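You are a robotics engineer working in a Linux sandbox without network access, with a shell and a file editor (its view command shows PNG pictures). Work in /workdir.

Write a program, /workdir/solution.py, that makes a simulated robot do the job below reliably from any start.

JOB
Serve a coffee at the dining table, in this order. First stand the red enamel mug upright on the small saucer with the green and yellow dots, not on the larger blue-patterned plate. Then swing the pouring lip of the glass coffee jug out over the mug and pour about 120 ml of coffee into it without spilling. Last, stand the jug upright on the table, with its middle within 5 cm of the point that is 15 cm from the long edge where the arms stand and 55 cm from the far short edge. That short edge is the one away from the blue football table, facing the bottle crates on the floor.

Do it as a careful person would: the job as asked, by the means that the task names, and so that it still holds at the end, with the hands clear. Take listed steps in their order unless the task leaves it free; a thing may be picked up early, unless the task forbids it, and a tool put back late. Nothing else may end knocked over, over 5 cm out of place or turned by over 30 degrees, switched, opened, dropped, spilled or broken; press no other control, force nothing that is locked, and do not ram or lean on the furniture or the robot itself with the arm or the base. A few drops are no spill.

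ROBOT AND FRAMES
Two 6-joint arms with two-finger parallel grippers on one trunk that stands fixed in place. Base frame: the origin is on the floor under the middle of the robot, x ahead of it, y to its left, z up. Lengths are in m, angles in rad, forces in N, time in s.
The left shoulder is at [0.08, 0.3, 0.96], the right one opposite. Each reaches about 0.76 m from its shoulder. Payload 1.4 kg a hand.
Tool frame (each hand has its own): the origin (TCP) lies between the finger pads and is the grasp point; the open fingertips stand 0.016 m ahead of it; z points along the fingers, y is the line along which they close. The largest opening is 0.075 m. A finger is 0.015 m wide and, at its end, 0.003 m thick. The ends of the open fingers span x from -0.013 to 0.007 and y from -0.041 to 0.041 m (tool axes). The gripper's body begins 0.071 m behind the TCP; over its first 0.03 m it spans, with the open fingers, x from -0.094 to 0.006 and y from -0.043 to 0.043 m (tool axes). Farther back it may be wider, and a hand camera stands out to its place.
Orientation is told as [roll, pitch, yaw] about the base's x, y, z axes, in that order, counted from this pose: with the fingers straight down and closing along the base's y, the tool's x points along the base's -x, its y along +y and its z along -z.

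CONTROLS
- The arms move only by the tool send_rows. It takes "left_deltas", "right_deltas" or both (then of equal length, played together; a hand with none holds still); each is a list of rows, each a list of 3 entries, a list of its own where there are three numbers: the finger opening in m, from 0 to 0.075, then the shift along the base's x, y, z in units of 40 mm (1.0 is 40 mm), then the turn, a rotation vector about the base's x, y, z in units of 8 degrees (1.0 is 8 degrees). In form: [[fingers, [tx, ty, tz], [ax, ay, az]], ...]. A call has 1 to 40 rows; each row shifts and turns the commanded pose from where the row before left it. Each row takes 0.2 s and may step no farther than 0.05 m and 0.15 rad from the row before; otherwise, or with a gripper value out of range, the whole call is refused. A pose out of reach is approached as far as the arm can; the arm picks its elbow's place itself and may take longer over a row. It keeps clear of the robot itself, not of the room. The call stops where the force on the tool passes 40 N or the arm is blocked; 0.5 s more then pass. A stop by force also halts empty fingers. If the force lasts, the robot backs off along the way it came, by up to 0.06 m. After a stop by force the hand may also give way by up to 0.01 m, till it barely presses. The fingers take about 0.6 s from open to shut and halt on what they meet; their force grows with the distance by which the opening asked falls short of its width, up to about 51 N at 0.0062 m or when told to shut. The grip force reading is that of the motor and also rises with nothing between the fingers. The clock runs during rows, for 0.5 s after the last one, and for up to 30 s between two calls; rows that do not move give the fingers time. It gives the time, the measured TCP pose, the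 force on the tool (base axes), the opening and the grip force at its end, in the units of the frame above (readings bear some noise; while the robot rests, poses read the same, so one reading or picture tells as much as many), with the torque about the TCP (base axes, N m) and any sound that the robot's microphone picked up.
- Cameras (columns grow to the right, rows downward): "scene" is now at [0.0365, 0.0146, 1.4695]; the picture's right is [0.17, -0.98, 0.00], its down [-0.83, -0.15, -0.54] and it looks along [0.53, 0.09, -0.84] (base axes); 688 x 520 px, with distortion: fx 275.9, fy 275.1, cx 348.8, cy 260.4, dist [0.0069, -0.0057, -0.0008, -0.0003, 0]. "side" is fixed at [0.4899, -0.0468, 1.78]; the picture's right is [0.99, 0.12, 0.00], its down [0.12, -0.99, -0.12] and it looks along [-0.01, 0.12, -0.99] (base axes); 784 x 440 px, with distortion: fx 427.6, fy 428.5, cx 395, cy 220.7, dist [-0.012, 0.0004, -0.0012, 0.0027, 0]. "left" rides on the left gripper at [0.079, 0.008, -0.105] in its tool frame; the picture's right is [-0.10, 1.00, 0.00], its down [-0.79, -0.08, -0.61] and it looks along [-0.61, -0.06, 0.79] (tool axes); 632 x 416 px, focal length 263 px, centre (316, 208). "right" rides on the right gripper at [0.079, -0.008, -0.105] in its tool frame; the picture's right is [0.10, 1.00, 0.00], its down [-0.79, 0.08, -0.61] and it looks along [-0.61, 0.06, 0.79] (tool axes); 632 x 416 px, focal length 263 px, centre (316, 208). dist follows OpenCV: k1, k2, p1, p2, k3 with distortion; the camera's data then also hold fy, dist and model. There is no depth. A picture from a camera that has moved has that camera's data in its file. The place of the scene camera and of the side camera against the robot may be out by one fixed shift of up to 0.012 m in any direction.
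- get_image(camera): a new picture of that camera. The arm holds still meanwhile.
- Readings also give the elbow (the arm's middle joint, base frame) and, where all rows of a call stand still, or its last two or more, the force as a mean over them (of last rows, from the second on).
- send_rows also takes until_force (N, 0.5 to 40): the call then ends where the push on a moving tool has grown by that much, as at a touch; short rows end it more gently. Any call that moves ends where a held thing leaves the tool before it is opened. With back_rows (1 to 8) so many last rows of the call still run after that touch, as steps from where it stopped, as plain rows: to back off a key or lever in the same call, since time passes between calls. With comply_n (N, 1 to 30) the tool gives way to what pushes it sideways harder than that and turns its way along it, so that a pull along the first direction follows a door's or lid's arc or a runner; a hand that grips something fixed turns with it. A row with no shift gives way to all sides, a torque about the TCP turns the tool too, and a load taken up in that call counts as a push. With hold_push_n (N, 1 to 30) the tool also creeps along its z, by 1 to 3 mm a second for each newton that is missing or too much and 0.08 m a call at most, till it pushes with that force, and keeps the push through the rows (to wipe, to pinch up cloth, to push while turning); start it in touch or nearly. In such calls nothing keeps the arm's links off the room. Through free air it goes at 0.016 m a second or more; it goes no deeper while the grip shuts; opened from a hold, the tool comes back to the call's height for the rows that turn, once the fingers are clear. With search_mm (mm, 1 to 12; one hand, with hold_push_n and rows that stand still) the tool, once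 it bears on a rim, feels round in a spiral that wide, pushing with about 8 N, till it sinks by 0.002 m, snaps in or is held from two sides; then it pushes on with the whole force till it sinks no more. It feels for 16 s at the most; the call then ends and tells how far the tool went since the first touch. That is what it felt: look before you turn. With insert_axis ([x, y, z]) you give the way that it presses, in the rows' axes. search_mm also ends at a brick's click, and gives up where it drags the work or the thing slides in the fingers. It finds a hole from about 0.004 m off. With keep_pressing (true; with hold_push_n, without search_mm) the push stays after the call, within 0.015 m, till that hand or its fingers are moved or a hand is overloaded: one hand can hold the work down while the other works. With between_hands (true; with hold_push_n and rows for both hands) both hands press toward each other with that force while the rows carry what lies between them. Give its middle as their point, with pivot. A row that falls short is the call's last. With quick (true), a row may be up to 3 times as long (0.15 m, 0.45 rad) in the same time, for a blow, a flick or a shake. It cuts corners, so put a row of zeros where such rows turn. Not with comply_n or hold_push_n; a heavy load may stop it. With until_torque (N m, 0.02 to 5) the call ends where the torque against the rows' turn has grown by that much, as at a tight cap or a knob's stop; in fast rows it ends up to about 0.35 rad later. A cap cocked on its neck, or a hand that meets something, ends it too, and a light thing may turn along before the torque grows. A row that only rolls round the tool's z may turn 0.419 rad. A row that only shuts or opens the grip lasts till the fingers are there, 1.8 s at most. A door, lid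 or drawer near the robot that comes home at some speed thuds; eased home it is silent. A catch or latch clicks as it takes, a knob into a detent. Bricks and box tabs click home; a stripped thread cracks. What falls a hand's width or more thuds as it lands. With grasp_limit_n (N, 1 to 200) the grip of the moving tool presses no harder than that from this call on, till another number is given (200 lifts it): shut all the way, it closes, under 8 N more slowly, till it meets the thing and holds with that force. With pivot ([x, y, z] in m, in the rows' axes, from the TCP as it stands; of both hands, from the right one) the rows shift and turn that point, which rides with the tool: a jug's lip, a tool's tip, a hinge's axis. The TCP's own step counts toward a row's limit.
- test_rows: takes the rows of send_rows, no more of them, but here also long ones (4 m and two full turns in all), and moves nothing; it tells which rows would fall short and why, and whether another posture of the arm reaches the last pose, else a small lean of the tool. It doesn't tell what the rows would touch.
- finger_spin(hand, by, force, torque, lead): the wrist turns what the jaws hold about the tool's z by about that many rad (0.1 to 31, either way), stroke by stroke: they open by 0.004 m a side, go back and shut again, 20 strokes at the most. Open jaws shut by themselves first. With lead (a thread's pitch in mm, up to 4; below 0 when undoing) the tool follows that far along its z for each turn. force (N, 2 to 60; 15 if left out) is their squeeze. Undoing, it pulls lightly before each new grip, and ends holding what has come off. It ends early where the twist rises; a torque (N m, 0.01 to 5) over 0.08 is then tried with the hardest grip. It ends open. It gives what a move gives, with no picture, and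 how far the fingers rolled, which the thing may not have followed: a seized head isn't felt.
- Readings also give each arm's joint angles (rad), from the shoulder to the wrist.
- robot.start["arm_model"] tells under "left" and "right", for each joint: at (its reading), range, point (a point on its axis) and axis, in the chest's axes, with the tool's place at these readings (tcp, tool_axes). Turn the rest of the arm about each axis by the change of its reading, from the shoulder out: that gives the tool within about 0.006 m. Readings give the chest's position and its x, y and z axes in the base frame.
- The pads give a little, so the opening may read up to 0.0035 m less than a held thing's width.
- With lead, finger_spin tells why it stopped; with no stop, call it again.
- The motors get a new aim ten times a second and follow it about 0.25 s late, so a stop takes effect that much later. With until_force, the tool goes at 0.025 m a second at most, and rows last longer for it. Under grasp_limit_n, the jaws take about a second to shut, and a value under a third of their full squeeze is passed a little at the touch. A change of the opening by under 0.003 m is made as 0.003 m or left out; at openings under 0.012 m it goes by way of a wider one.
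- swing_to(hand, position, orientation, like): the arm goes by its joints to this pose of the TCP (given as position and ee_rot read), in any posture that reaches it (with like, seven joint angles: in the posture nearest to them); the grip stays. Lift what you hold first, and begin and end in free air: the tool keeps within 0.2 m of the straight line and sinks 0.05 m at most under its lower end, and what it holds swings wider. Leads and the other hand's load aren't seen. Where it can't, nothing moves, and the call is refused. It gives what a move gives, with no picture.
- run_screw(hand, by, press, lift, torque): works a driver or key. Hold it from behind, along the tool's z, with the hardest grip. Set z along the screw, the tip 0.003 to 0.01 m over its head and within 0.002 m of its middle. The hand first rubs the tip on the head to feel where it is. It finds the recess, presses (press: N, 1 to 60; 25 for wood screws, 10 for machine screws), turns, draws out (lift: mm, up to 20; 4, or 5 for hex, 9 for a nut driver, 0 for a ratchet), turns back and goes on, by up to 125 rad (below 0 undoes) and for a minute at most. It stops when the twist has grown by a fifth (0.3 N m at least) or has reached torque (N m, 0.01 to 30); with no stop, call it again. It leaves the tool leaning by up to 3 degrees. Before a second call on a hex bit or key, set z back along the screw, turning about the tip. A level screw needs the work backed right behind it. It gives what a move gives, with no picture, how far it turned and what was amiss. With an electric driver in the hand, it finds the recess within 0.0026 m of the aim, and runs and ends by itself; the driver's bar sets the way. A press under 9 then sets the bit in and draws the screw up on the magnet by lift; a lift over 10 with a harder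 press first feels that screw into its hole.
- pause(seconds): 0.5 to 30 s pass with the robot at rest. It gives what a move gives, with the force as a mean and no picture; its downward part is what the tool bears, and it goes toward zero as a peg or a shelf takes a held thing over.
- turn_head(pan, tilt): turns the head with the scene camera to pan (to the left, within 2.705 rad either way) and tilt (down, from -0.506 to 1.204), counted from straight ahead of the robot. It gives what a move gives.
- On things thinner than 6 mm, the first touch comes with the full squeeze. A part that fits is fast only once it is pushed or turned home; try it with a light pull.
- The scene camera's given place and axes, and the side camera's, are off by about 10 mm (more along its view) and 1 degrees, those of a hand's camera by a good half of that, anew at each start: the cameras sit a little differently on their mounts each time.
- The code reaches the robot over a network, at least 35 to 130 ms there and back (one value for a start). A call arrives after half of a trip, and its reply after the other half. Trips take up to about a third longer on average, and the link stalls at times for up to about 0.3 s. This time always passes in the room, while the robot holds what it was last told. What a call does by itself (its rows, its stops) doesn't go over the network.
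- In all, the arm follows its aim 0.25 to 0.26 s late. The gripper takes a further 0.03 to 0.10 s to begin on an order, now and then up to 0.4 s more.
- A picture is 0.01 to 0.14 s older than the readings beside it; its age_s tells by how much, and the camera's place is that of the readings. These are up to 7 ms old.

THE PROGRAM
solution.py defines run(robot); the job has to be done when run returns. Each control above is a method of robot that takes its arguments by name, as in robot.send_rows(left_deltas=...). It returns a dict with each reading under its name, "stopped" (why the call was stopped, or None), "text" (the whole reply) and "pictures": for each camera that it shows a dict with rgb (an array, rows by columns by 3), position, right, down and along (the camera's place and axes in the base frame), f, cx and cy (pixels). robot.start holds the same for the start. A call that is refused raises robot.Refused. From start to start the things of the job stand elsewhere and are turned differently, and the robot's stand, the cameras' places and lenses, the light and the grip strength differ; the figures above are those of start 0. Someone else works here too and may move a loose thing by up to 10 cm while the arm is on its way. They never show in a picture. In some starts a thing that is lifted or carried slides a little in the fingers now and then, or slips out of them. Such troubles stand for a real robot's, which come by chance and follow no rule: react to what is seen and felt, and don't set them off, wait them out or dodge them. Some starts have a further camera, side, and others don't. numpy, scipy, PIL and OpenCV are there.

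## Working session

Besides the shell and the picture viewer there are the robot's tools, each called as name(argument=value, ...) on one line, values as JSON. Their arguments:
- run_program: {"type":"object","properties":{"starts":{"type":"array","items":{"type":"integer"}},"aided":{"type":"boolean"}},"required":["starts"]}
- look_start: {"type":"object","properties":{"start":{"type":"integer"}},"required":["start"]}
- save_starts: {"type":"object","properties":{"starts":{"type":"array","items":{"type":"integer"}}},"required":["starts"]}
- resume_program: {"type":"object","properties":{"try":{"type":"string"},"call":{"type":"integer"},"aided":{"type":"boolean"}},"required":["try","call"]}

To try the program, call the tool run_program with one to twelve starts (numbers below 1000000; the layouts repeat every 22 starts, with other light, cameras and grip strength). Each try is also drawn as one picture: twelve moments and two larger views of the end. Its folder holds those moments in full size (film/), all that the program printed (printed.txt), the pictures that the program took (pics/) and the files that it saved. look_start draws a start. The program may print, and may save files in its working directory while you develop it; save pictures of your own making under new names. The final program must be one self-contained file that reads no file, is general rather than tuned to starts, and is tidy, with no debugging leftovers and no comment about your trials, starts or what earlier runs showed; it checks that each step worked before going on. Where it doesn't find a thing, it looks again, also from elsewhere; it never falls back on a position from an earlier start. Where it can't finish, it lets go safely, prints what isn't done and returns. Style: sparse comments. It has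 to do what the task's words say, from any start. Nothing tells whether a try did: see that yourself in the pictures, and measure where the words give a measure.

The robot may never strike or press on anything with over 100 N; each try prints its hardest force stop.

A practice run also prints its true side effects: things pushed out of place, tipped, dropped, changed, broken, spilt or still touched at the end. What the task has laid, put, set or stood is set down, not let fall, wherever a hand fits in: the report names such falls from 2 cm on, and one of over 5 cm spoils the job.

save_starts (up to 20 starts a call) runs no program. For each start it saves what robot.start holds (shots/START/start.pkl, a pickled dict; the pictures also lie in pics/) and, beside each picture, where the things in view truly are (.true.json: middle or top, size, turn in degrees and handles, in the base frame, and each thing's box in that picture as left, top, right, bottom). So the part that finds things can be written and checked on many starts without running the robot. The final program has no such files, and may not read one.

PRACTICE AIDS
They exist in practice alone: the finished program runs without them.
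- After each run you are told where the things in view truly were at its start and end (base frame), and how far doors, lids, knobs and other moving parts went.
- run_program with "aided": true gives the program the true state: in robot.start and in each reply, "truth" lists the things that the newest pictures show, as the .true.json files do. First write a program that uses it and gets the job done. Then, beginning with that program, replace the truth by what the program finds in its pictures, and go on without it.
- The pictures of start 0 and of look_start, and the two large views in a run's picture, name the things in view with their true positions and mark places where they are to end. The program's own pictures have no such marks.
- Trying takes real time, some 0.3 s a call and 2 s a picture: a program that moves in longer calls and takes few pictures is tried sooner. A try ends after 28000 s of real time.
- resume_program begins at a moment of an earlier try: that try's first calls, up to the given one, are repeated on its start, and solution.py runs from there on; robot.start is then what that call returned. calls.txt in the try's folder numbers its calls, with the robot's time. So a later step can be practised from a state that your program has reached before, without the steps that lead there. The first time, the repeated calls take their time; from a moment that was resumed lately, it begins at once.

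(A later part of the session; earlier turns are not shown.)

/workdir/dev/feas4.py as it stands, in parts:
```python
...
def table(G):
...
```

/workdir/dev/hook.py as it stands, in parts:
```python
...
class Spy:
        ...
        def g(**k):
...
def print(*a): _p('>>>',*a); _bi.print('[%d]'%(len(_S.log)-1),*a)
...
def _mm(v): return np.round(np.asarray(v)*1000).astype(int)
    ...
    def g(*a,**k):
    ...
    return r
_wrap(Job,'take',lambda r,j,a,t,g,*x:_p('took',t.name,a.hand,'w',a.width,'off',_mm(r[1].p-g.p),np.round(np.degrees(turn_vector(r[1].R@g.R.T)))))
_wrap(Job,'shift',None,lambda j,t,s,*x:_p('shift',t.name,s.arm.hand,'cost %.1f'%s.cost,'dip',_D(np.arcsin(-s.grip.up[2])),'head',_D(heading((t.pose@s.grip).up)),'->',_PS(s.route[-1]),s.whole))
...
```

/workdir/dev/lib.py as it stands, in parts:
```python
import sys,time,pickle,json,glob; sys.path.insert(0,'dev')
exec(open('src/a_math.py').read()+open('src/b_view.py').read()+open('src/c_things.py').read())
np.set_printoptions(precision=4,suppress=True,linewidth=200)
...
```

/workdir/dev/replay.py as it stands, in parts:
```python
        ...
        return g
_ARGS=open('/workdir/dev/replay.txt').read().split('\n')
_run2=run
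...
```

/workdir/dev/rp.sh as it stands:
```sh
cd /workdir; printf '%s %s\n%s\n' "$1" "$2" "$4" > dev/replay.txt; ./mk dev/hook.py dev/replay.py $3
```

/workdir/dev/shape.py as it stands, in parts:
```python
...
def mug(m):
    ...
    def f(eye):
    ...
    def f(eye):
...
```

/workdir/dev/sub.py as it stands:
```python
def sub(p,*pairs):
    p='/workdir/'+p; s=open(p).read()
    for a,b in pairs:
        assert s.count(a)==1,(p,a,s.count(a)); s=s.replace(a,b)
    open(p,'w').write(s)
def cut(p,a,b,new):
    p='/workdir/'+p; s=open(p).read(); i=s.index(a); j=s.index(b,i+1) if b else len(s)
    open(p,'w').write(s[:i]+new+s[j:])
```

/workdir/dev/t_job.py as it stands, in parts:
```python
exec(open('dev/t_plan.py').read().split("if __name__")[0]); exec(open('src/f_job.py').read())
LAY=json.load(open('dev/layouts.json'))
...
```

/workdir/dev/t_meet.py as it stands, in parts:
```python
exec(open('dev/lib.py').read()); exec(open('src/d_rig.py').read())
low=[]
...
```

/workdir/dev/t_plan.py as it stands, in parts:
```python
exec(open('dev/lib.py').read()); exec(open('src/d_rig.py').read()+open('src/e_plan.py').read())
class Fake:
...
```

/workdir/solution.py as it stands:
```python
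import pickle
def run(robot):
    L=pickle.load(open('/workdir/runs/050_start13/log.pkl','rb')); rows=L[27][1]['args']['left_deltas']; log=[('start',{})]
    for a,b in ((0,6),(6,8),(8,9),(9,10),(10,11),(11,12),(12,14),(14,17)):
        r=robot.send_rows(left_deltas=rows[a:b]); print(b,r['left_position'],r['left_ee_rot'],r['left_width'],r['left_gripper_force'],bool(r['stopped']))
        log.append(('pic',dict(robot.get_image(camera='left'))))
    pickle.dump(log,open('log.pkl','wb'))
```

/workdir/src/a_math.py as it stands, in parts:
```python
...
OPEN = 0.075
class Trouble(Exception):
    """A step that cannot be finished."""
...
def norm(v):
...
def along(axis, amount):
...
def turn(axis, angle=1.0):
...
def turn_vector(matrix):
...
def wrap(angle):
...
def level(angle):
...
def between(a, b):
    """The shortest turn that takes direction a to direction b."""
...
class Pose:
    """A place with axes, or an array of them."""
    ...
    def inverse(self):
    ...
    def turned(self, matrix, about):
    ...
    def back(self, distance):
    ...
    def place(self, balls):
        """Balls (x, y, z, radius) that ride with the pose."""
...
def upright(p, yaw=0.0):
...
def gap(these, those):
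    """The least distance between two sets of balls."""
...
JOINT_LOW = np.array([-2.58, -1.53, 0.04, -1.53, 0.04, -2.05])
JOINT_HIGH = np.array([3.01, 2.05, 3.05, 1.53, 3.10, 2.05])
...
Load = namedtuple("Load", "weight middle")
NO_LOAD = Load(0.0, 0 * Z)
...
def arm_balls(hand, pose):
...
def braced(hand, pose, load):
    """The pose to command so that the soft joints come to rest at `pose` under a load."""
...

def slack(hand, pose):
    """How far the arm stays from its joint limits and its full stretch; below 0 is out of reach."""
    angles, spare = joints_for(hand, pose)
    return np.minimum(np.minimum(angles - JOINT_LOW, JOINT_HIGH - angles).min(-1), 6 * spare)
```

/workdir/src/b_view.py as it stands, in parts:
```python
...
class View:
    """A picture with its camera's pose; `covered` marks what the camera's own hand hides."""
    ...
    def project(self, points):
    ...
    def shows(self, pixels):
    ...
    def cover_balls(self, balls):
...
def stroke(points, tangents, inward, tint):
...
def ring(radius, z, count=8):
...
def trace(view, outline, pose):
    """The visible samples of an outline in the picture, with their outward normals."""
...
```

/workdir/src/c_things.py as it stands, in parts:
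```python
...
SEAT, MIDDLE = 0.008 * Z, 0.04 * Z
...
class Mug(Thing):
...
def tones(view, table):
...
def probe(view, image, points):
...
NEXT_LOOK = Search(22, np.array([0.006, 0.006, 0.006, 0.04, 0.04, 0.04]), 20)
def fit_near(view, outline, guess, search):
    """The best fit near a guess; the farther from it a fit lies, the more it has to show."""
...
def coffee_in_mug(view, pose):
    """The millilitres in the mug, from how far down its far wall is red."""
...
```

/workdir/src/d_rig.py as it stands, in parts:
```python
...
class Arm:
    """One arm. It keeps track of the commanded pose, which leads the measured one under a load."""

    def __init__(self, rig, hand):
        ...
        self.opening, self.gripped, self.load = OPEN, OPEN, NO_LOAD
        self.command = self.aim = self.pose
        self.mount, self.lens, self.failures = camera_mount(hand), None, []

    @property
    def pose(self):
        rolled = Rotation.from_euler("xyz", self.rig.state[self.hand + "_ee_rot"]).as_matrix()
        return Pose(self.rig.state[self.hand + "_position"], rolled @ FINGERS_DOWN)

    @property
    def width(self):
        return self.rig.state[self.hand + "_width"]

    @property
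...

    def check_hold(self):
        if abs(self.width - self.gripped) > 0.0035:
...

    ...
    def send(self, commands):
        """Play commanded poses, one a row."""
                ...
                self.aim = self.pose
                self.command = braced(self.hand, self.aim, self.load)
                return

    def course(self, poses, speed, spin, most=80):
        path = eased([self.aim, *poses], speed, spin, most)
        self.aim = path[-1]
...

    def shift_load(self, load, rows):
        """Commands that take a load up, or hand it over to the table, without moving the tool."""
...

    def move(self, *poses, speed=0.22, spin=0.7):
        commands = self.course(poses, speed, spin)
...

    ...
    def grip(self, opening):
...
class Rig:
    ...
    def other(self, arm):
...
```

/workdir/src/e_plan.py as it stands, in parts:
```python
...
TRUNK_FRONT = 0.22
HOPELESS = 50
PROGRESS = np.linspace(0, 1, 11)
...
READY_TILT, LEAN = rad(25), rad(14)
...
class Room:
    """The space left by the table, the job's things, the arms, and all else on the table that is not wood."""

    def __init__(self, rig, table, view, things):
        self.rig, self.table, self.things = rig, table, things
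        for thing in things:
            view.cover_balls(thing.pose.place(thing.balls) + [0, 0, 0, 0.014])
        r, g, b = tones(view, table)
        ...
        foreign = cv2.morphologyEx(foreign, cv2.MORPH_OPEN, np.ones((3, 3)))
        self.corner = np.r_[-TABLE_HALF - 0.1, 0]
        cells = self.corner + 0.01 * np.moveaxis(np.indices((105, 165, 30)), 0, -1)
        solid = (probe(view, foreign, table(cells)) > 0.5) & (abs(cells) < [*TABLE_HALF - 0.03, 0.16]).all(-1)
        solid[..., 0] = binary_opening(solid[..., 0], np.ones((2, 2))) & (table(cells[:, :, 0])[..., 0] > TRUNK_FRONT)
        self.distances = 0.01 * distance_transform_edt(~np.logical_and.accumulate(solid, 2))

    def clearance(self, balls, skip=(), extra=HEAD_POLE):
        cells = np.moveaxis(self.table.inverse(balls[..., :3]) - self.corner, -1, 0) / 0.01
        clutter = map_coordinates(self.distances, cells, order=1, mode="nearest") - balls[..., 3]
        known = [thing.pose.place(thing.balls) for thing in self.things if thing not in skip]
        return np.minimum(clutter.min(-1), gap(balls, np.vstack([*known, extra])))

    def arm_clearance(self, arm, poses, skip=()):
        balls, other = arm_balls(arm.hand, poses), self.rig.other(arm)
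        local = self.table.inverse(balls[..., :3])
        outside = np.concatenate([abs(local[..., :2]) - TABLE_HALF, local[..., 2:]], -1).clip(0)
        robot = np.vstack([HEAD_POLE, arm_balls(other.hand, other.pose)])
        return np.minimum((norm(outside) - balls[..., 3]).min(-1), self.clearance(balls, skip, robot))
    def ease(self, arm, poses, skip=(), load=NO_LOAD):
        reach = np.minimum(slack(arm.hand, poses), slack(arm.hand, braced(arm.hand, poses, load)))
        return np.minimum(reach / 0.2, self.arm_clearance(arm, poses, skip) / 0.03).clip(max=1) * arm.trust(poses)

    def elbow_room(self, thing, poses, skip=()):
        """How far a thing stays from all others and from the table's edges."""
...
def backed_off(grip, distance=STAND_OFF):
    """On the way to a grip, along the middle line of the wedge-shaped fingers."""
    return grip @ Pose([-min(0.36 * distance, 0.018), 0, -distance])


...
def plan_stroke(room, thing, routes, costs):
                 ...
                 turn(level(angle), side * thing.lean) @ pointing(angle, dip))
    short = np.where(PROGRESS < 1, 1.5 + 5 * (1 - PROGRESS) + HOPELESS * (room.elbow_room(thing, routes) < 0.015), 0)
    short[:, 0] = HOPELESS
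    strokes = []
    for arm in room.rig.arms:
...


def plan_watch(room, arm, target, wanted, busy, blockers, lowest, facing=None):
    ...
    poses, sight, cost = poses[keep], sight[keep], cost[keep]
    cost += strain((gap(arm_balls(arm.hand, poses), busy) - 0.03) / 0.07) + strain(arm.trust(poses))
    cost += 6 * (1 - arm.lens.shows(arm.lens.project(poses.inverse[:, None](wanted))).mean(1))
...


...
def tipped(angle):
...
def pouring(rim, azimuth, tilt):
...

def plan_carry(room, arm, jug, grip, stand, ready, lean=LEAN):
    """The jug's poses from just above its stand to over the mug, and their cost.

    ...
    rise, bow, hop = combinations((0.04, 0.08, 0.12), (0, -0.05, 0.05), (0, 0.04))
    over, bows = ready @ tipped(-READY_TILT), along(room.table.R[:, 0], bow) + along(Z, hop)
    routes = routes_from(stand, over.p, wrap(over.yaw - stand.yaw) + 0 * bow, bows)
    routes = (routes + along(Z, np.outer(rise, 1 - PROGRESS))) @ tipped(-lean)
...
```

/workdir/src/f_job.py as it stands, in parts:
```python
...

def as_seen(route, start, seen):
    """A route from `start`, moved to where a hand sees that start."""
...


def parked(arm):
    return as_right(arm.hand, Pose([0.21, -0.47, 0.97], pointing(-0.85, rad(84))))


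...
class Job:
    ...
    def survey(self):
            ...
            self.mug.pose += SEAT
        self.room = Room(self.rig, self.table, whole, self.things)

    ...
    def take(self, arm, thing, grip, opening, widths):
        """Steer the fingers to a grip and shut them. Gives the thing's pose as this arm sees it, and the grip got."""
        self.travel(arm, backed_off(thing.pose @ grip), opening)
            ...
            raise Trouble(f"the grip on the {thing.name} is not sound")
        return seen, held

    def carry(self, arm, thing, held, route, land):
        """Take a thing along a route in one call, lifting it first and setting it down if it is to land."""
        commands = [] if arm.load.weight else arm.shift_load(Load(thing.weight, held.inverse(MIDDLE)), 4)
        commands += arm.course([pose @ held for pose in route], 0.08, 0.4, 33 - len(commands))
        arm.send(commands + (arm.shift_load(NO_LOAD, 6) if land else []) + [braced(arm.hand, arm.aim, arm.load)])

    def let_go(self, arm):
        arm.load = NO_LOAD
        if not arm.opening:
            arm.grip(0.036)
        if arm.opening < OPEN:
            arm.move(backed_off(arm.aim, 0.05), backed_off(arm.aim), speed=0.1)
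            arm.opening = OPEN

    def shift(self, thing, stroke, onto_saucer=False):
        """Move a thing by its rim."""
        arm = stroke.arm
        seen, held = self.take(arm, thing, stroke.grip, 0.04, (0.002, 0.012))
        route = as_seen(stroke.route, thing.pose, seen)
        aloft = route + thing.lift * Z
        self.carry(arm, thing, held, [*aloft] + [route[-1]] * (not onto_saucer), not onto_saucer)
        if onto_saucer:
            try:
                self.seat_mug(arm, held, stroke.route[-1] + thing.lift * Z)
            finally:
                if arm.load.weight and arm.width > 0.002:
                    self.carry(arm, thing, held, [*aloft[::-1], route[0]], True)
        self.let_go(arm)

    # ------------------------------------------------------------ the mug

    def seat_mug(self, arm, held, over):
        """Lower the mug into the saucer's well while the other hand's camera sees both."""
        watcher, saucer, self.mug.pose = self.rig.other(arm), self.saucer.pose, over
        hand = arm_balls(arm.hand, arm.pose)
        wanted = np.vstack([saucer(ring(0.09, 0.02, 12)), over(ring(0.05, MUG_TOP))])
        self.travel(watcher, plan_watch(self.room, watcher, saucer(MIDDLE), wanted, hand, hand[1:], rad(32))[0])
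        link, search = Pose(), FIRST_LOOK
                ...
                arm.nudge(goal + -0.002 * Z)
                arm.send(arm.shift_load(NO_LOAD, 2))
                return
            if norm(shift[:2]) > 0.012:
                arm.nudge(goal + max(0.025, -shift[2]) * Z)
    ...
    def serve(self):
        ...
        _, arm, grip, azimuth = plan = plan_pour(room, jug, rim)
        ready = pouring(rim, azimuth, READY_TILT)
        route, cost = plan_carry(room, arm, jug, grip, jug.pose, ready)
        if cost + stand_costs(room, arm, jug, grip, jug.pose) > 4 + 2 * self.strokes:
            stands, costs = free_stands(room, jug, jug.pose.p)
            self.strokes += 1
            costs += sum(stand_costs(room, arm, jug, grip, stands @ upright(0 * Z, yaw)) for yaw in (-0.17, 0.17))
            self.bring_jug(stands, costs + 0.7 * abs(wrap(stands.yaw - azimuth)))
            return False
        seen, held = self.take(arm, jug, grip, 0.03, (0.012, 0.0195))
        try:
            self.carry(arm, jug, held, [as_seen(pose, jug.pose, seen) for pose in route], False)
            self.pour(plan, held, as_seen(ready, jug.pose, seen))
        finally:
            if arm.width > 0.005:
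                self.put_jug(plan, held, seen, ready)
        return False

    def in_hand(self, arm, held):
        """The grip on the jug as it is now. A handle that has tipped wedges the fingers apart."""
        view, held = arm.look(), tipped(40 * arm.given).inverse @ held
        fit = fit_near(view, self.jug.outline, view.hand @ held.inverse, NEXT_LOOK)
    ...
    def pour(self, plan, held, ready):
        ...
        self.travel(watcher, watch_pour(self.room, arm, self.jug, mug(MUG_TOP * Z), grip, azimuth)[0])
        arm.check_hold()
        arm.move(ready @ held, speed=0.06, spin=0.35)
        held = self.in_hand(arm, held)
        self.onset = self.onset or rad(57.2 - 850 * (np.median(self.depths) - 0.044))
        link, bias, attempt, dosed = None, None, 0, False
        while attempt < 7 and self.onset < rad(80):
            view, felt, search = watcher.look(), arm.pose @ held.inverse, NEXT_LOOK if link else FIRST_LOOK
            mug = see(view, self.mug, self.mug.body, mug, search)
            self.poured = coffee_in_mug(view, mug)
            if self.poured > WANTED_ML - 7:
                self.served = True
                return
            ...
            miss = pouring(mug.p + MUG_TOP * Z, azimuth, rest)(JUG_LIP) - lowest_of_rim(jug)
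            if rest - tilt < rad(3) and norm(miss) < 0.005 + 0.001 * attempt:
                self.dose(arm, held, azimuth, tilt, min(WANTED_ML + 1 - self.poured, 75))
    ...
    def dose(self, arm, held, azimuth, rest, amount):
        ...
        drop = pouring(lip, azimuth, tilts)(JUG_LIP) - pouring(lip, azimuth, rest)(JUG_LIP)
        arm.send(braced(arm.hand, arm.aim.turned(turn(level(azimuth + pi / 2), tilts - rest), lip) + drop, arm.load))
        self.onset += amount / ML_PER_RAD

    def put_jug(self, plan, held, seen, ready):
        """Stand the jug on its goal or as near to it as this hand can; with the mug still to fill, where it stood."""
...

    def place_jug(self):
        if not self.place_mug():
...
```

View /workdir/v/a.png

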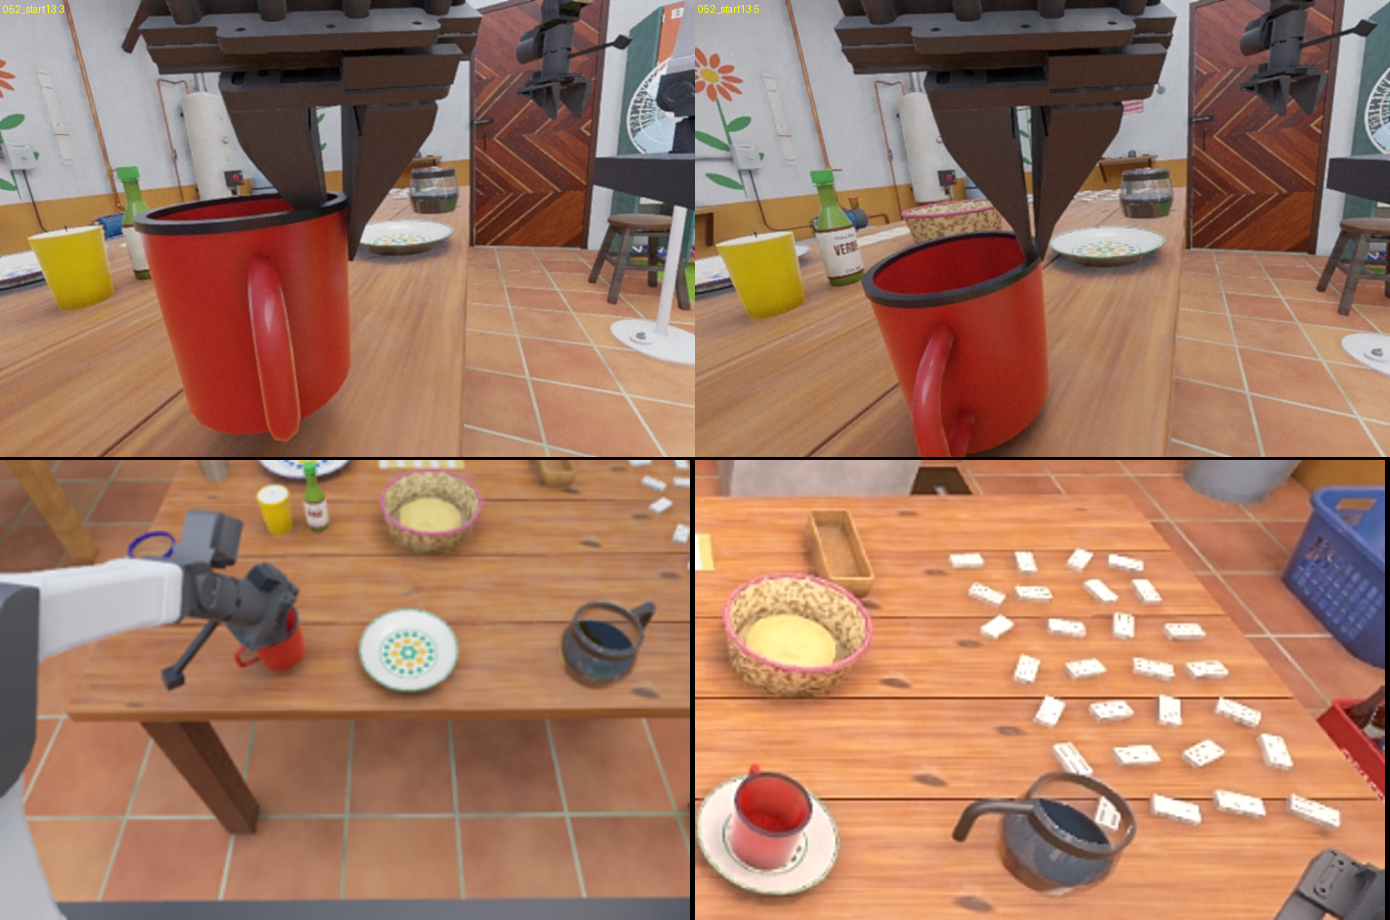

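```bash
cd /workdir && cp -r src old/src3 && cat > /tmp/p.py <<'EOF'
import sys; sys.path.insert(0,'/workdir/dev')
from sub import sub,cut
sub('src/a_math.py',('''    return np.minimum(np.minimum(angles - JOINT_LOW, JOINT_HIGH - angles).min(-1), 6 * spare)
''','''    least = np.minimum(np.minimum(angles - JOINT_LOW, JOINT_HIGH - angles).min(-1), 6 * spare)
    return np.minimum(least, slack(hand, braced(hand, pose, load))) if load.weight else least
'''),('def slack(hand, pose):','def slack(hand, pose, load=NO_LOAD):'))

sub('src/d_rig.py',
('''        self.command = self.aim = self.pose
        self.mount,''','''        self.command = self.aim = self.pose
        self.twist, self.offset = Pose(), 0 * Z
        self.mount,'''),
('''    def check_hold(self):''','''    @property
    def laden(self):
        return self.load.weight > 0 and self.width > 0.001

    def own(self, poses):
        """Tool poses from the head's view of the table, as this arm found things to lie when it gripped."""
        return poses @ self.twist + self.offset

    def check_hold(self):'''),
('''                self.command = braced(self.hand, self.aim, self.load)
                return
''','''                self.command = braced(self.hand, self.aim, self.load)
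                if self.laden:
                    raise Trouble(f"the {self.hand} arm fell short with its load")
                return
'''))
cut('src/d_rig.py','    def shift_load','    def move','''    def taking_up(self, rows):
        """Commands that keep the tool in place while its load grows from nothing."""
        weights = np.linspace(0, self.load.weight, rows + 1)
        return [braced(self.hand, self.aim, Load(weight, self.load.middle)) for weight in weights]

''')

sub('src/e_plan.py',
('''    """The space left by the table, the job's things, the arms, and all else on the table that is not wood."""

    def __init__(self, rig, table, view, things):''','''    """The space left by the table, the job's things, the arms, and all else on the table that is not wood.

    What a view does not show is taken over from the room as it was before.
    """

    def __init__(self, rig, table, view, things, before):'''),
('''        self.distances = 0.01 * distance_transform_edt(~np.logical_and.accumulate(solid, 2))
''','''        shown = view.shows(view.project(table(cells)))
        stood = np.min([norm(table(cells[:, :, 0]) - thing.pose.p) for thing in things], 0) < 0.06
        self.solid = np.where(shown, solid, before.solid) if before else solid
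        self.unseen = ~shown[..., 0] & ~stood & (before.unseen if before else True)
        self.distances = 0.01 * distance_transform_edt(~np.logical_and.accumulate(self.solid, 2))

    def cells(self, points):
        return np.moveaxis(self.table.inverse(points) - self.corner, -1, 0) / 0.01

    def doubt(self, stands):
        """The cost of standing a thing where the table has not been seen."""
        feet = self.cells(stands.p[..., None, :] + ring(0.045, 0, 12))[:2]
        return 25 * map_coordinates(np.float32(self.unseen), feet, order=1, mode="nearest").mean(-1)
'''),
('''        cells = np.moveaxis(self.table.inverse(balls[..., :3]) - self.corner, -1, 0) / 0.01
        clutter = map_coordinates(self.distances, cells, order=1, mode="nearest") - balls[..., 3]
''','''        clutter = map_coordinates(self.distances, self.cells(balls[..., :3]), order=1, mode="nearest") - balls[..., 3]
'''),
('''        reach = np.minimum(slack(arm.hand, poses), slack(arm.hand, braced(arm.hand, poses, load)))
''','''        reach = slack(arm.hand, arm.own(poses), load)
'''),
('''    short = np.where(PROGRESS < 1, 1.5 + 5 * (1 - PROGRESS) + HOPELESS * (room.elbow_room(thing, routes) < 0.015), 0)
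    short[:, 0] = HOPELESS
''','''    short = 1.5 + 5 * (1 - PROGRESS) + HOPELESS * (room.elbow_room(thing, routes) < 0.015) + room.doubt(routes)
    short[:, 0], short[:, -1] = HOPELESS, 0
'''),
('(gap(arm_balls(arm.hand, poses), busy) - 0.03) / 0.07)','(gap(arm_balls(arm.hand, poses), busy) - 0.055) / 0.07)'),
('def plan_carry(room, arm, jug, grip, stand, ready, lean=LEAN):','def plan_carry(room, arm, jug, grip, stand, over, lean=LEAN):'),
('''    over, bows = ready @ tipped(-READY_TILT), along(room.table.R[:, 0], bow) + along(Z, hop)
''','''    bows = along(room.table.R[:, 0], bow) + along(Z, hop)
'''))

cut('src/f_job.py','def as_seen','def parked','')
sub('src/f_job.py',('self.room = Room(self.rig, self.table, whole, self.things)','self.room = Room(self.rig, self.table, whole, self.things, self.room)'),
('''shut them. Gives the thing's pose as this arm sees it, and the grip got."""''','''shut them. Gives the grip that was got."""'''),
('''        return seen, held
''','''        arm.twist, arm.offset = held.inverse @ Pose(R=thing.pose.R.T @ seen.R) @ held, seen.p - thing.pose.p
        return held
'''),
('''        hand = arm_balls(arm.hand, arm.pose)
''','''        hand = arm_balls(arm.hand, arm.pose)
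        busy = np.vstack([hand, arm_balls(arm.hand, backed_off(arm.pose + -0.03 * Z))])
'''),('wanted, hand, hand[1:], rad(32))','wanted, busy, hand[1:], rad(32))'),
('''                arm.send(arm.shift_load(NO_LOAD, 2))
                return
''','''                arm.send(arm.taking_up(1)[::-1])
                return self.let_go(arm)
'''))
cut('src/f_job.py','    def carry','    # ------------------------------------------------------------ the mug','''    def carry(self, arm, thing, held, route, land):
        """Take a thing along a route in one call, lifting it first and setting it down if it is to land."""
        tools, load = [arm.own(pose @ held) for pose in route], Load(thing.weight, held.inverse(MIDDLE))
        lifting = not arm.laden
        if lifting and min(slack(arm.hand, tool, load) for tool in tools) < -0.04:
            raise Trouble(f"the {thing.name} cannot be carried with this grip")
        arm.load = load
        commands = arm.taking_up(4)[1:] if lifting else []
        commands += arm.course(tools, 0.08, 0.4, 33 - len(commands))
        arm.send(commands + (arm.taking_up(6)[::-1] if land else commands[-1:]))
        if land:
            self.let_go(arm)

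    def let_go(self, arm):
        arm.load, arm.twist, arm.offset = NO_LOAD, Pose(), 0 * Z
        if not arm.opening:
            arm.grip(0.036)
        if arm.opening < OPEN:
            arm.move(backed_off(arm.aim, 0.05), backed_off(arm.aim), speed=0.1)
            arm.opening = OPEN

    def shift(self, thing, stroke, onto_saucer=False):
        """Move a thing by its rim; should that fail, take it back."""
        arm, route, aloft = stroke.arm, stroke.route, stroke.route + thing.lift * Z
        held = self.take(arm, thing, stroke.grip, 0.04, (0.002, 0.012))
        try:
            self.carry(arm, thing, held, [*aloft] + [route[-1]] * (not onto_saucer), not onto_saucer)
            if onto_saucer:
                self.seat_mug(arm, held, aloft[-1])
        finally:
            if arm.laden:
                reached = norm(arm.own(aloft @ held).p - arm.aim.p).argmin()
                self.carry(arm, thing, held, [*aloft[reached::-1], route[0]], True)

''')
cut('src/f_job.py','        ready = pouring(rim, azimuth, READY_TILT)','    def in_hand','''        ready = pouring(rim, azimuth, READY_TILT)
        over = ready @ tipped(-READY_TILT)
        cost = plan_carry(room, arm, jug, grip, jug.pose, over)[1] + stand_costs(room, arm, jug, grip, jug.pose)
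        if cost > 4 + 2 * self.strokes:
            stands, costs = free_stands(room, jug, jug.pose.p)
            self.strokes += 1
            costs += sum(stand_costs(room, arm, jug, grip, stands @ upright(0 * Z, yaw)) for yaw in (-0.17, 0.17))
            self.bring_jug(stands, costs + room.doubt(stands) + 0.7 * abs(wrap(stands.yaw - azimuth)))
            return False
        held = self.take(arm, jug, grip, 0.03, (0.012, 0.0195))
        try:
            self.carry(arm, jug, held, plan_carry(room, arm, jug, held, jug.pose, over)[0], False)
            self.pour(plan, held, ready)
        finally:
            for _ in range(3):
                if arm.laden:
                    self.put_jug(arm, held, over)
        return False

''')
sub('src/f_job.py',('arm.move(ready @ held, speed=0.06, spin=0.35)','arm.move(arm.own(ready @ held), speed=0.06, spin=0.35)'),
('''            self.poured = coffee_in_mug(view, mug)
''','''            self.poured = coffee_in_mug(view, mug)
            self.jug.weight = Jug.weight - 0.0098 * self.poured
'''),
('''            if rest - tilt < rad(3) and''','''            if norm(miss[:2]) > 0.06:
                raise Trouble("the mug is not under the lip")
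            if rest - tilt < rad(3) and'''),
('''        arm.send(braced(arm.hand, arm.aim.turned(turn(level(azimuth + pi / 2), tilts - rest), lip) + drop, arm.load))
        self.onset += amount / ML_PER_RAD
''','''        poses = arm.aim.turned(turn(level(azimuth + pi / 2), tilts - rest), lip) + drop
        try:
            arm.send(braced(arm.hand, poses, arm.load))
        except Trouble:
            arm.move(poses[-1])
            raise
        self.onset += amount / ML_PER_RAD
'''))
cut('src/f_job.py','    def put_jug','    def place_jug','''    def put_jug(self, arm, held, over):
        """Stand the jug on its goal or as near to it as this hand can; with the mug still to fill, where it stood."""
        room, jug, watcher = self.room, self.jug, self.rig.other(arm)
        held, lean = self.in_hand(arm, held), max(0.0, LEAN - 40 * arm.given)
        here = (arm.aim + -arm.offset) @ arm.twist.inverse @ held.inverse
        if norm((here(JUG_LIP) - over(JUG_LIP))[:2]) > 0.1:
            over = upright(here.p + 0.02 * Z, here.yaw)
        goal, yaw = (self.table(JUG_GOAL), over.yaw) if self.served else (jug.pose(JUG_MIDDLE), jug.pose.yaw)
        stands, costs = free_stands(room, jug, goal)
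        off, stands = norm(stands.p - goal), stands @ Pose(-JUG_MIDDLE)
        costs += stand_costs(room, arm, jug, held, stands, lean) + 0.5 * abs(wrap(stands.yaw - yaw))
        costs += (off > 0.001) * (3 + 10 * off + room.doubt(stands))
        best = np.argsort(costs)[:8]
        routes, extra = zip(*(plan_carry(room, arm, jug, held, stands[i], over, lean) for i in best))
        i = np.argmin(costs[best] + extra)
        route = [*routes[i][::-1], *(stands[best[i]] + [0.008 * Z, 0 * Z])]
        try:
            arm.move(arm.aim + 0.02 * Z, arm.own(route[0] @ held), speed=0.06, spin=0.35)
            self.travel(watcher, parked(watcher))
            self.carry(arm, jug, held, route, True)
        except Trouble as trouble:
            print(trouble)
            arm.failures.append(arm.aim.up)

''')
sub('dev/hook.py',("_mm(r[1].p-g.p),np.round(np.degrees(turn_vector(r[1].R@g.R.T)))))","_mm(r.p-g.p),np.round(np.degrees(turn_vector(r.R@g.R.T))),'offset',_mm(a.offset)))"))
EOF
python3 /tmp/p.py && ./mk dev/hook.py && python3 -m pyflakes solution.py 2>&1 | head; cat dev/t_job.py
```

```text
python3.13: No module named pyflakes
exec(open('dev/t_plan.py').read().split("if __name__")[0]); exec(open('src/f_job.py').read())
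LAY=json.load(open('dev/layouts.json'))
def D(x): return int(round(np.degrees(x)))
def PS(p): return '(%.2f %.2f %d)'%(*p.p[:2],D(p.yaw))
for r in sorted(glob.glob('runs/006_*'))+['runs/005_start0']:
    if len(sys.argv)>1 and r.split('start')[1] not in sys.argv[1:]: continue
    rig,room,things,v=setup(r); job=Job(Fake(rig.state)); job.rig=rig; job.room=room; job.table=room.table; job.things=job.mug,job.saucer,job.jug=things; job.strokes=0
    print('==',r[14:],'mug',PS(job.mug.pose),'sau',PS(job.saucer.pose),'jug',PS(job.jug.pose))
    def shift(thing,s,onto=False):
        print('  shift',thing.name,s.arm.hand,'cost %.1f'%s.cost,'dip',D(np.arcsin(-s.grip.up[2])),'head',D(heading((thing.pose@s.grip).up)),'->',PS(s.route[-1]),s.whole,'%.1fs'%(time.time()-t0)); thing.pose=s.route[-1]
    job.shift=shift
    class Done(Exception): pass
    def take(arm,thing,grip,*a): return thing.pose,grip
    def carry(arm,thing,held,route,land):
        print('  carry',arm.hand,'from',PS(route[0]),'%.2f'%(route[0].p[2]-.76),'to',PS(route[-1]),'slack %.2f'%min(slack(arm.hand,p@held) for p in route),'%.1fs'%(time.time()-t0)); job.landed=route[-1]; arm.load=NO_LOAD if land else Load(8.2,held.inverse(MIDDLE))
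    def pour(plan,held,ready):
        rim=job.mug.pose(MUG_TOP*Z); w,c=watch_pour(room,plan.arm,job.jug,rim,plan.grip,plan.azimuth); cam=w(rig.other(plan.arm).mount.p)-rim
        print('  pour',plan.arm.hand,'cost %.1f'%plan.cost,'az',D(plan.azimuth),'dip',D(np.arcsin(-plan.grip.up[2])),'watch %.1f'%c,'at',D(heading(cam)),'el',D(np.arcsin(cam[2]/norm(cam))),'d %.2f'%norm(cam)); job.served=True
    job.take=take; job.carry=carry; job.pour=pour; job.in_hand=lambda a,h:h; job.travel=lambda *a:0; job.let_go=lambda a:0
    for a in rig.arms: a.gripped=1; a.move=lambda *x,**k:0
    try:
      for w in (job.place_mug,job.serve,job.place_jug):
        for _ in range(7):
            t0=time.time()
            job.landed=None; done=w()
            if job.landed: job.jug.pose=job.landed
            if done: break
    except Trouble as e: print('  TROUBLE',e)
```

```bash
cd /workdir && sed -i 's/arm.send(arm.taking_up(1)\[::-1\])/arm.send(arm.taking_up(2)[::-1])/' src/f_job.py && grep -n "Room(" dev/t_plan.py && sed -i 's/Room(\(rig,[^)]*\))/Room(\1,None)/' dev/t_plan.py && python3 - <<'EOF'
import sys; sys.path.insert(0,'/workdir/dev')
from sub import sub
sub('dev/t_job.py',("return thing.pose,grip","return grip"),("job.travel=lambda *a:0;","job.travel=lambda *a:0; Arm.width=0.015;"),
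("job.served=True\n","job.served=True; plan.arm.aim=ready@held\n"))
EOF
sed -n 1,22p dev/t_plan.py | cut -c1-220; python3 dev/t_job.py 2>&1 | cut -c1-120
```

```text
11:    return rig,Room(rig,table,v,things),things,v
exec(open('dev/lib.py').read()); exec(open('src/d_rig.py').read()+open('src/e_plan.py').read())
class Fake:
    def __init__(s,st): s.start=st
def setup(r):
    P=pics(r,'scene'); c,p,st,_=P[0]; rig=Rig(Fake(st)); s=r.split('start')[1]
    for a in rig.arms: a.calibrate([pickle.load(open(f'shots/{s}/start.pkl','rb'))['pictures'][a.hand]])
    v=sview(p,st); table=find_table(v).pose; things=the_things()
    for th in things:
        C=candidates(v,table,th); g=best_of([fit_near(v,th.body,c.pose,FROM_ABOVE) for c in C if c.quality>.7*C[0].quality])
        h=with_handle(v,th,g.pose); th.pose=upright([*h.p[:2],TABLE_Z],h.yaw)
    return rig,Room(rig,table,v,things,None),things,v
if __name__=='__main__' and len(sys.argv)>1 and sys.argv[1]=='map':
  ims=[]
  for r in sorted(glob.glob('runs/006_*')):
    rig,room,things,v=setup(r)
    cells=room.corner+0.005*np.moveaxis(np.indices((210,330,1)),0,-1)[:,:,0]
    flat=v.colours(v.project(room.table(cells))).astype('u1')[::-1,::-1,::-1]
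    h=(room.distances==0).sum(2)[::-1,::-1]; hm=cv2.resize(cv2.applyColorMap((h*15).astype('u1'),cv2.COLORMAP_JET),(330,210),interpolation=0)
    ims.append(np.hstack([flat,hm]))
  cv2.imwrite('v/a.png',np.vstack([np.hstack(ims[i:i+2]) for i in range(0,12,2)]))
== 10 mug (0.63 0.31 -30) sau (0.54 0.09 0) jug (0.56 -0.19 162)
  shift mug left cost 0.2 dip 50 head -28 -> (0.54 0.09 -15) True 0.9s
  shift jug right cost 3.0 dip 48 head 77 -> (0.62 -0.07 130) True 1.6s
  carry right from (0.61 -0.06 130) 0.05 to (0.52 0.07 60) slack 0.26 0.5s
  pour right cost 3.7 az 60 dip 0 watch 1.2 at 107 el 47 d 0.41
  carry right from (0.52 0.07 60) 0.17 to (0.62 -0.28 110) slack 0.10 0.8s
== 11 mug (0.47 0.28 -18) sau (0.43 0.09 0) jug (0.61 -0.19 -129)
  shift mug left cost 0.3 dip 50 head -16 -> (0.43 0.09 42) True 0.9s
  shift jug right cost 3.2 dip 41 head 60 -> (0.61 -0.19 110) True 1.1s
  carry right from (0.60 -0.17 110) 0.05 to (0.42 0.06 72) slack 0.31 0.3s
  pour right cost 0.9 az 72 dip 7 watch 1.0 at 110 el 47 d 0.35
  carry right from (0.42 0.06 72) 0.17 to (0.67 -0.12 60) slack 0.32 0.6s
== 13 mug (0.51 0.32 126) sau (0.52 -0.01 0) jug (0.51 -0.31 120)
  shift mug left cost 0.3 dip 50 head -62 -> (0.52 -0.01 171) True 0.9s
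  shift jug right cost 2.0 dip 48 head -35 -> (0.63 -0.19 110) True 1.3s
  carry right from (0.62 -0.17 110) 0.05 to (0.50 -0.04 60) slack 0.34 0.3s
  pour right cost 1.8 az 60 dip 7 watch 1.9 at 106 el 47 d 0.41
  carry right from (0.50 -0.04 60) 0.17 to (0.57 -0.36 90) slack 0.15 0.6s
== 17 mug (0.62 0.18 -135) sau (0.54 -0.02 0) jug (0.50 -0.27 -165)
  shift mug left cost 0.2 dip 50 head 23 -> (0.54 -0.02 -165) True 0.9s
  shift jug right cost 6.7 dip 48 head 30 -> (0.56 -0.47 80) True 1.0s
  carry right from (0.56 -0.45 80) 0.05 to (0.53 -0.05 60) slack 0.22 0.2s
  pour right cost 2.3 az 60 dip 7 watch 2.3 at 86 el 47 d 0.41
  carry right from (0.53 -0.05 60) 0.17 to (0.60 -0.35 90) slack 0.23 0.5s
== 19 mug (0.59 0.17 -99) sau (0.46 -0.15 0) jug (0.58 -0.43 87)
  shift mug left cost 0.4 dip 50 head 39 -> (0.46 -0.15 -174) True 0.9s
  carry right from (0.58 -0.41 87) 0.05 to (0.44 -0.17 54) slack 0.17 0.6s
  pour right cost 1.7 az 54 dip 7 watch 1.8 at 72 el 47 d 0.41
  carry right from (0.44 -0.17 54) 0.17 to (0.54 -0.50 80) slack 0.16 0.9s
== 2 mug (0.54 0.26 -174) sau (0.58 -0.09 0) jug (0.69 -0.27 0)
  shift mug left cost 0.1 dip 42 head -16 -> (0.58 -0.09 -174) True 0.8s
  shift jug right cost 1.1 dip 41 head -9 -> (0.69 -0.27 50) True 1.2s
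  carry right from (0.71 -0.26 50) 0.05 to (0.56 -0.11 54) slack 0.29 0.3s
  pour right cost 4.0 az 54 dip 7 watch 3.5 at 83 el 47 d 0.41
  carry right from (0.56 -0.11 54) 0.17 to (0.60 -0.32 10) slack 0.19 0.5s
== 20 mug (0.52 -0.02 0) sau (0.50 -0.18 0) jug (0.48 -0.49 -99)
  shift mug right cost 0.0 dip 50 head 2 -> (0.50 -0.18 0) True 0.8s
  shift jug right cost 12.1 dip 48 head -94 -> (0.59 -0.35 71) False 1.7s
  shift jug right cost 1.2 dip 48 head 6 -> (0.65 -0.35 90) True 1.8s
  carry right from (0.65 -0.33 90) 0.05 to (0.48 -0.20 48) slack 0.29 0.7s
  pour right cost 2.9 az 48 dip 7 watch 2.9 at 73 el 47 d 0.41
  carry right from (0.48 -0.20 48) 0.17 to (0.54 -0.37 90) slack 0.11 1.0s
== 3 mug (0.68 0.27 141) sau (0.55 -0.03 0) jug (0.51 -0.27 -63)
  shift mug left cost 0.2 dip 50 head -37 -> (0.55 -0.03 156) True 0.8s
  shift jug right cost 11.3 dip 48 head -58 -> (0.63 -0.20 40) True 1.1s
  carry right from (0.65 -0.18 40) 0.05 to (0.53 -0.06 60) slack 0.19 0.3s
  pour right cost 2.5 az 60 dip 7 watch 2.3 at 86 el 47 d 0.41
  carry right from (0.53 -0.06 60) 0.17 to (0.60 -0.30 10) slack 0.21 0.5s
== 4 mug (0.63 0.45 -60) sau (0.53 0.20 0) jug (0.66 -0.08 168)
  shift mug left cost 0.3 dip 58 head 27 -> (0.53 0.20 -15) True 0.9s
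  shift jug right cost 3.0 dip 41 head -3 -> (0.57 -0.16 -120) True 1.5s
  carry left from (0.56 -0.18 -120) 0.05 to (0.51 0.22 -48) slack 0.32 0.6s
  pour left cost 10.4 az -48 dip 7 watch 4.3 at -83 el 47 d 0.41
  carry left from (0.51 0.22 -48) 0.17 to (0.59 -0.16 -60) slack 0.25 0.8s
== 5 mug (0.52 0.32 -48) sau (0.55 0.12 0) jug (0.60 -0.14 144)
  shift mug left cost 0.3 dip 50 head -46 -> (0.55 0.12 -3) True 0.8s
  shift jug right cost 5.8 dip 41 head -25 -> (0.60 -0.14 -107) False 1.5s
  shift jug right cost 1.0 dip 48 head -32 -> (0.60 -0.14 -60) True 1.4s
  carry left from (0.61 -0.16 -60) 0.05 to (0.53 0.15 -54) slack 0.35 0.5s
  pour left cost 7.1 az -54 dip 7 watch 2.7 at -80 el 47 d 0.41
  carry left from (0.53 0.15 -54) 0.17 to (0.61 -0.22 -100) slack 0.14 0.8s
== 6 mug (0.61 0.31 24) sau (0.52 0.09 0) jug (0.54 -0.20 -123)
  shift mug left cost 0.1 dip 50 head 26 -> (0.52 0.09 9) True 0.8s
  shift jug right cost 10.4 dip 48 head 52 -> (0.54 -0.08 167) False 1.2s
  shift jug right cost 5.4 dip 41 head 88 -> (0.66 -0.04 120) True 1.0s
  carry right from (0.65 -0.02 120) 0.05 to (0.51 0.06 60) slack 0.22 0.1s
  pour right cost 3.1 az 60 dip 0 watch 1.3 at 105 el 47 d 0.41
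  carry right from (0.51 0.06 60) 0.17 to (0.72 -0.34 20) slack 0.22 0.4s
  shift jug right cost 2.3 dip 41 head 11 -> (0.60 -0.26 20) True 0.8s
== 9 mug (0.59 0.40 51) sau (0.58 0.11 0) jug (0.67 -0.13 138)
  shift mug left cost 0.3 dip 50 head 53 -> (0.58 0.11 6) True 0.7s
  shift jug right cost 4.8 dip 41 head -33 -> (0.58 -0.21 -120) True 1.2s
  carry left from (0.57 -0.23 -120) 0.05 to (0.57 0.14 -54) slack 0.26 0.4s
  pour left cost 9.8 az -54 dip 7 watch 2.9 at -82 el 47 d 0.41
  carry left from (0.57 0.14 -54) 0.17 to (0.66 -0.13 -70) slack 0.21 0.6s
== 0 mug (0.48 0.27 -42) sau (0.52 0.03 0) jug (0.70 -0.16 33)
  shift mug left cost 0.5 dip 58 head -55 -> (0.52 0.03 33) True 0.8s
  carry right from (0.71 -0.15 33) 0.05 to (0.50 -0.00 66) slack 0.36 0.2s
  pour right cost 1.6 az 66 dip 7 watch 1.4 at 109 el 47 d 0.41
  carry right from (0.50 -0.00 66) 0.17 to (0.76 -0.13 70) slack 0.38 0.4s
```

```bash
cd /workdir && python3 dev/collect.py runs/050_* && cat > dev/t_on.py <<'EOF'
exec(open('dev/lib.py').read())
D=pickle.load(open('dev/levels.pkl','rb')); done=set()
for key,(p,pp,R,ml,q) in D.items():
    if key[0] in done: continue
    done.add(key[0]); mug=Pose(pp,R); out=[]
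    for d in (0,0.03,0.06):
        v=View(p); v.cover_balls(mug.place(Mug.balls)); f=fit_near(v,saucer_body,mug@Pose(-SEAT)+d*Y,NEXT_LOOK)
        out.append('%.2f %4.1f'%(f.quality,1e3*norm(mug.inverse(f.pose.p)[:2]-0)))
    print(key[0][5:],out)
EOF
python3 dev/t_on.py
```

```text
142
025_start0 ['0.60 12.1', '0.61 12.6', '0.08 57.0']
025_start1 ['0.67 12.4', '0.67 12.4', '0.66 11.3']
025_start4 ['0.71  5.1', '0.67  5.2', '0.65  6.0']
026_start10 ['0.60 17.5', '0.60 17.5', '0.61 17.5']
026_start11 ['0.58 11.2', '0.57 11.6', '0.57 11.1']
026_start12 ['0.37  5.3', '0.35 14.8', '0.12 41.9']
026_start2 ['0.68 10.5', '0.67 11.5', '0.05 59.5']
026_start3 ['0.67 11.5', '0.67 12.7', '0.08 58.6']
026_start5 ['0.69  4.5', '0.65  3.9', '0.59  2.7']
026_start6 ['0.66 16.7', '0.66 16.5', '0.66 16.7']
026_start7 ['0.64 13.9', '0.64 14.3', '0.05 49.9']
026_start8 ['0.59 15.6', '0.59 15.7', '0.12 62.3']
026_start9 ['0.68  6.4', '0.59  2.1', '0.13 55.0']
042_start12 ['0.63 12.6', '0.64 12.9', '0.07 57.0']
042_start14 ['0.70  6.7', '0.66  7.3', '0.04 54.8']
042_start15 ['0.67  9.2', '0.67 10.3', '0.67 10.9']
042_start16 ['0.68  8.0', '0.66  8.4', '0.07 57.2']
043_start16 ['0.67  7.8', '0.66  8.4', '0.06 64.7']
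047_start16 ['0.66  8.2', '0.65  8.8', '0.06 57.5']
048_start16 ['0.66  8.2', '0.65  8.8', '0.06 58.5']
049_start16 ['0.66  8.3', '0.65  8.9', '0.06 58.7']
050_start13 ['0.62 12.4', '0.62 12.3', '0.08 59.8']
050_start17 ['0.67 15.7', '0.67 15.7', '0.67 16.0']
050_start18 ['0.67  8.9', '0.66  9.6', '0.06 56.5']
050_start19 ['0.66 11.5', '0.66 11.6', '0.04 58.4']
050_start20 ['0.74  6.5', '0.69  6.9', '0.05 61.0']
050_start21 ['0.69  8.6', '0.66  9.2', '0.07 60.1']
```

```bash
cd /workdir && cat > /tmp/p.py <<'EOF'
import sys; sys.path.insert(0,'/workdir/dev')
from sub import sub,cut
cut('src/e_plan.py','''        for thing in things:
            view.cover_balls''','    def cells(','''        self.corner = np.r_[-TABLE_HALF - 0.1, 0]
        cells = self.corner + 0.01 * np.moveaxis(np.indices((105, 165, 30)), 0, -1)
        top, balls = table(cells[:, :, 0]), np.vstack([thing.pose.place(thing.balls) for thing in things])
        view.cover_balls(balls - [0, 0, 0, 0.01])
        stood = np.min([norm(top - thing.pose.p) for thing in things], 0) < 0.06
        self.unseen = ~view.shows(view.project(top)) & ~stood & (before.unseen if before else True)

        view.cover_balls(balls + [0, 0, 0, 0.014])
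        r, g, b = tones(view, table)
        foreign = np.float32(cv2.blur(np.hypot((g - 0.55 * r - 0.45 * b) / 0.08, (r - b) / 0.22), (3, 3)) > 1)
        foreign = cv2.morphologyEx(foreign, cv2.MORPH_OPEN, np.ones((3, 3)))
        solid = (probe(view, foreign, table(cells)) > 0.5) & (abs(cells) < [*TABLE_HALF - 0.03, 0.16]).all(-1)
        solid[..., 0] = binary_opening(solid[..., 0], np.ones((2, 2))) & (top[..., 0] > TRUNK_FRONT)
        self.solid = np.where(view.shows(view.project(table(cells))), solid, before.solid) if before else solid
        self.distances = 0.01 * distance_transform_edt(~np.logical_and.accumulate(self.solid, 2))

''')
sub('src/e_plan.py',('return 25 * map_coordinates','return 14 * map_coordinates'))
sub('src/f_job.py',('''            arm.check_hold()
            view.pose = view.pose.turned(between(mug.up, Z), mug.p)
''','''            arm.check_hold()
            view.cover_balls(mug.place(self.mug.balls))
            if not link and apart(mug, see(view, self.saucer, self.saucer.body, mug + -SEAT, NEXT_LOOK)) > 0.03:
                raise Trouble("the mug is off the saucer")
            view.pose = view.pose.turned(between(mug.up, Z), mug.p)
'''))
EOF
python3 /tmp/p.py && ./mk dev/hook.py && python3 dev/t_job.py 17 20 3 6 2>&1 | cut -c1-120; cat > dev/res.py <<'EOF'
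import sys,re
for run in sys.argv[1:]:
    tr=open(run+'/trace.txt').read().split('\n')
    n=lambda s:sum(s in l for l in tr)
    print(run[5:],'shifts',n(' shift '),'lips',n('  lip '),'minq',min(float(x) for l in tr for x in re.findall(r' q(\d\.\d+)',l) if 'table' not in l),[l[:120] for l in tr if '!!' in l and 'left the tool' not in l])
EOF
```

```text
== 17 mug (0.62 0.18 -135) sau (0.54 -0.02 0) jug (0.50 -0.27 -165)
  shift mug left cost 0.2 dip 50 head 23 -> (0.54 -0.02 -165) True 0.8s
  shift jug right cost 3.0 dip 48 head 40 -> (0.62 -0.19 110) True 0.9s
  carry right from (0.61 -0.17 110) 0.05 to (0.53 -0.05 60) slack 0.33 0.2s
  pour right cost 2.3 az 60 dip 7 watch 2.3 at 86 el 47 d 0.41
  carry right from (0.53 -0.05 60) 0.17 to (0.60 -0.35 90) slack 0.23 0.5s
== 20 mug (0.52 -0.02 0) sau (0.50 -0.18 0) jug (0.48 -0.49 -99)
  shift mug right cost 0.0 dip 50 head 2 -> (0.50 -0.18 0) True 0.8s
  shift jug right cost 8.1 dip 48 head -94 -> (0.60 -0.40 52) False 1.5s
  shift jug right cost 0.8 dip 41 head 24 -> (0.69 -0.40 50) True 1.7s
  carry right from (0.70 -0.38 50) 0.05 to (0.48 -0.20 48) slack 0.29 0.7s
  pour right cost 2.9 az 48 dip 7 watch 2.9 at 73 el 47 d 0.41
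  carry right from (0.48 -0.20 48) 0.17 to (0.54 -0.37 90) slack 0.11 0.9s
== 3 mug (0.68 0.27 141) sau (0.55 -0.03 0) jug (0.51 -0.27 -63)
  shift mug left cost 0.2 dip 50 head -37 -> (0.55 -0.03 156) True 0.8s
  shift jug right cost 7.7 dip 48 head -68 -> (0.63 -0.21 75) False 1.0s
  shift jug right cost 0.8 dip 41 head 27 -> (0.69 -0.21 70) True 1.3s
  carry right from (0.70 -0.19 70) 0.05 to (0.53 -0.06 60) slack 0.32 0.3s
  pour right cost 2.5 az 60 dip 7 watch 2.3 at 86 el 47 d 0.41
  carry right from (0.53 -0.06 60) 0.17 to (0.60 -0.30 10) slack 0.21 0.5s
== 6 mug (0.61 0.31 24) sau (0.52 0.09 0) jug (0.54 -0.20 -123)
  shift mug left cost 0.1 dip 50 head 26 -> (0.52 0.09 9) True 0.8s
  shift jug right cost 6.5 dip 41 head 76 -> (0.62 -0.06 141) False 1.0s
  carry right from (0.61 -0.04 141) 0.05 to (0.51 0.06 60) slack 0.20 0.1s
  pour right cost 3.1 az 60 dip 0 watch 1.3 at 105 el 47 d 0.41
  carry right from (0.51 0.06 60) 0.17 to (0.72 -0.30 10) slack 0.21 0.4s
  shift jug right cost 2.2 dip 41 head 11 -> (0.60 -0.26 10) True 0.7s
```

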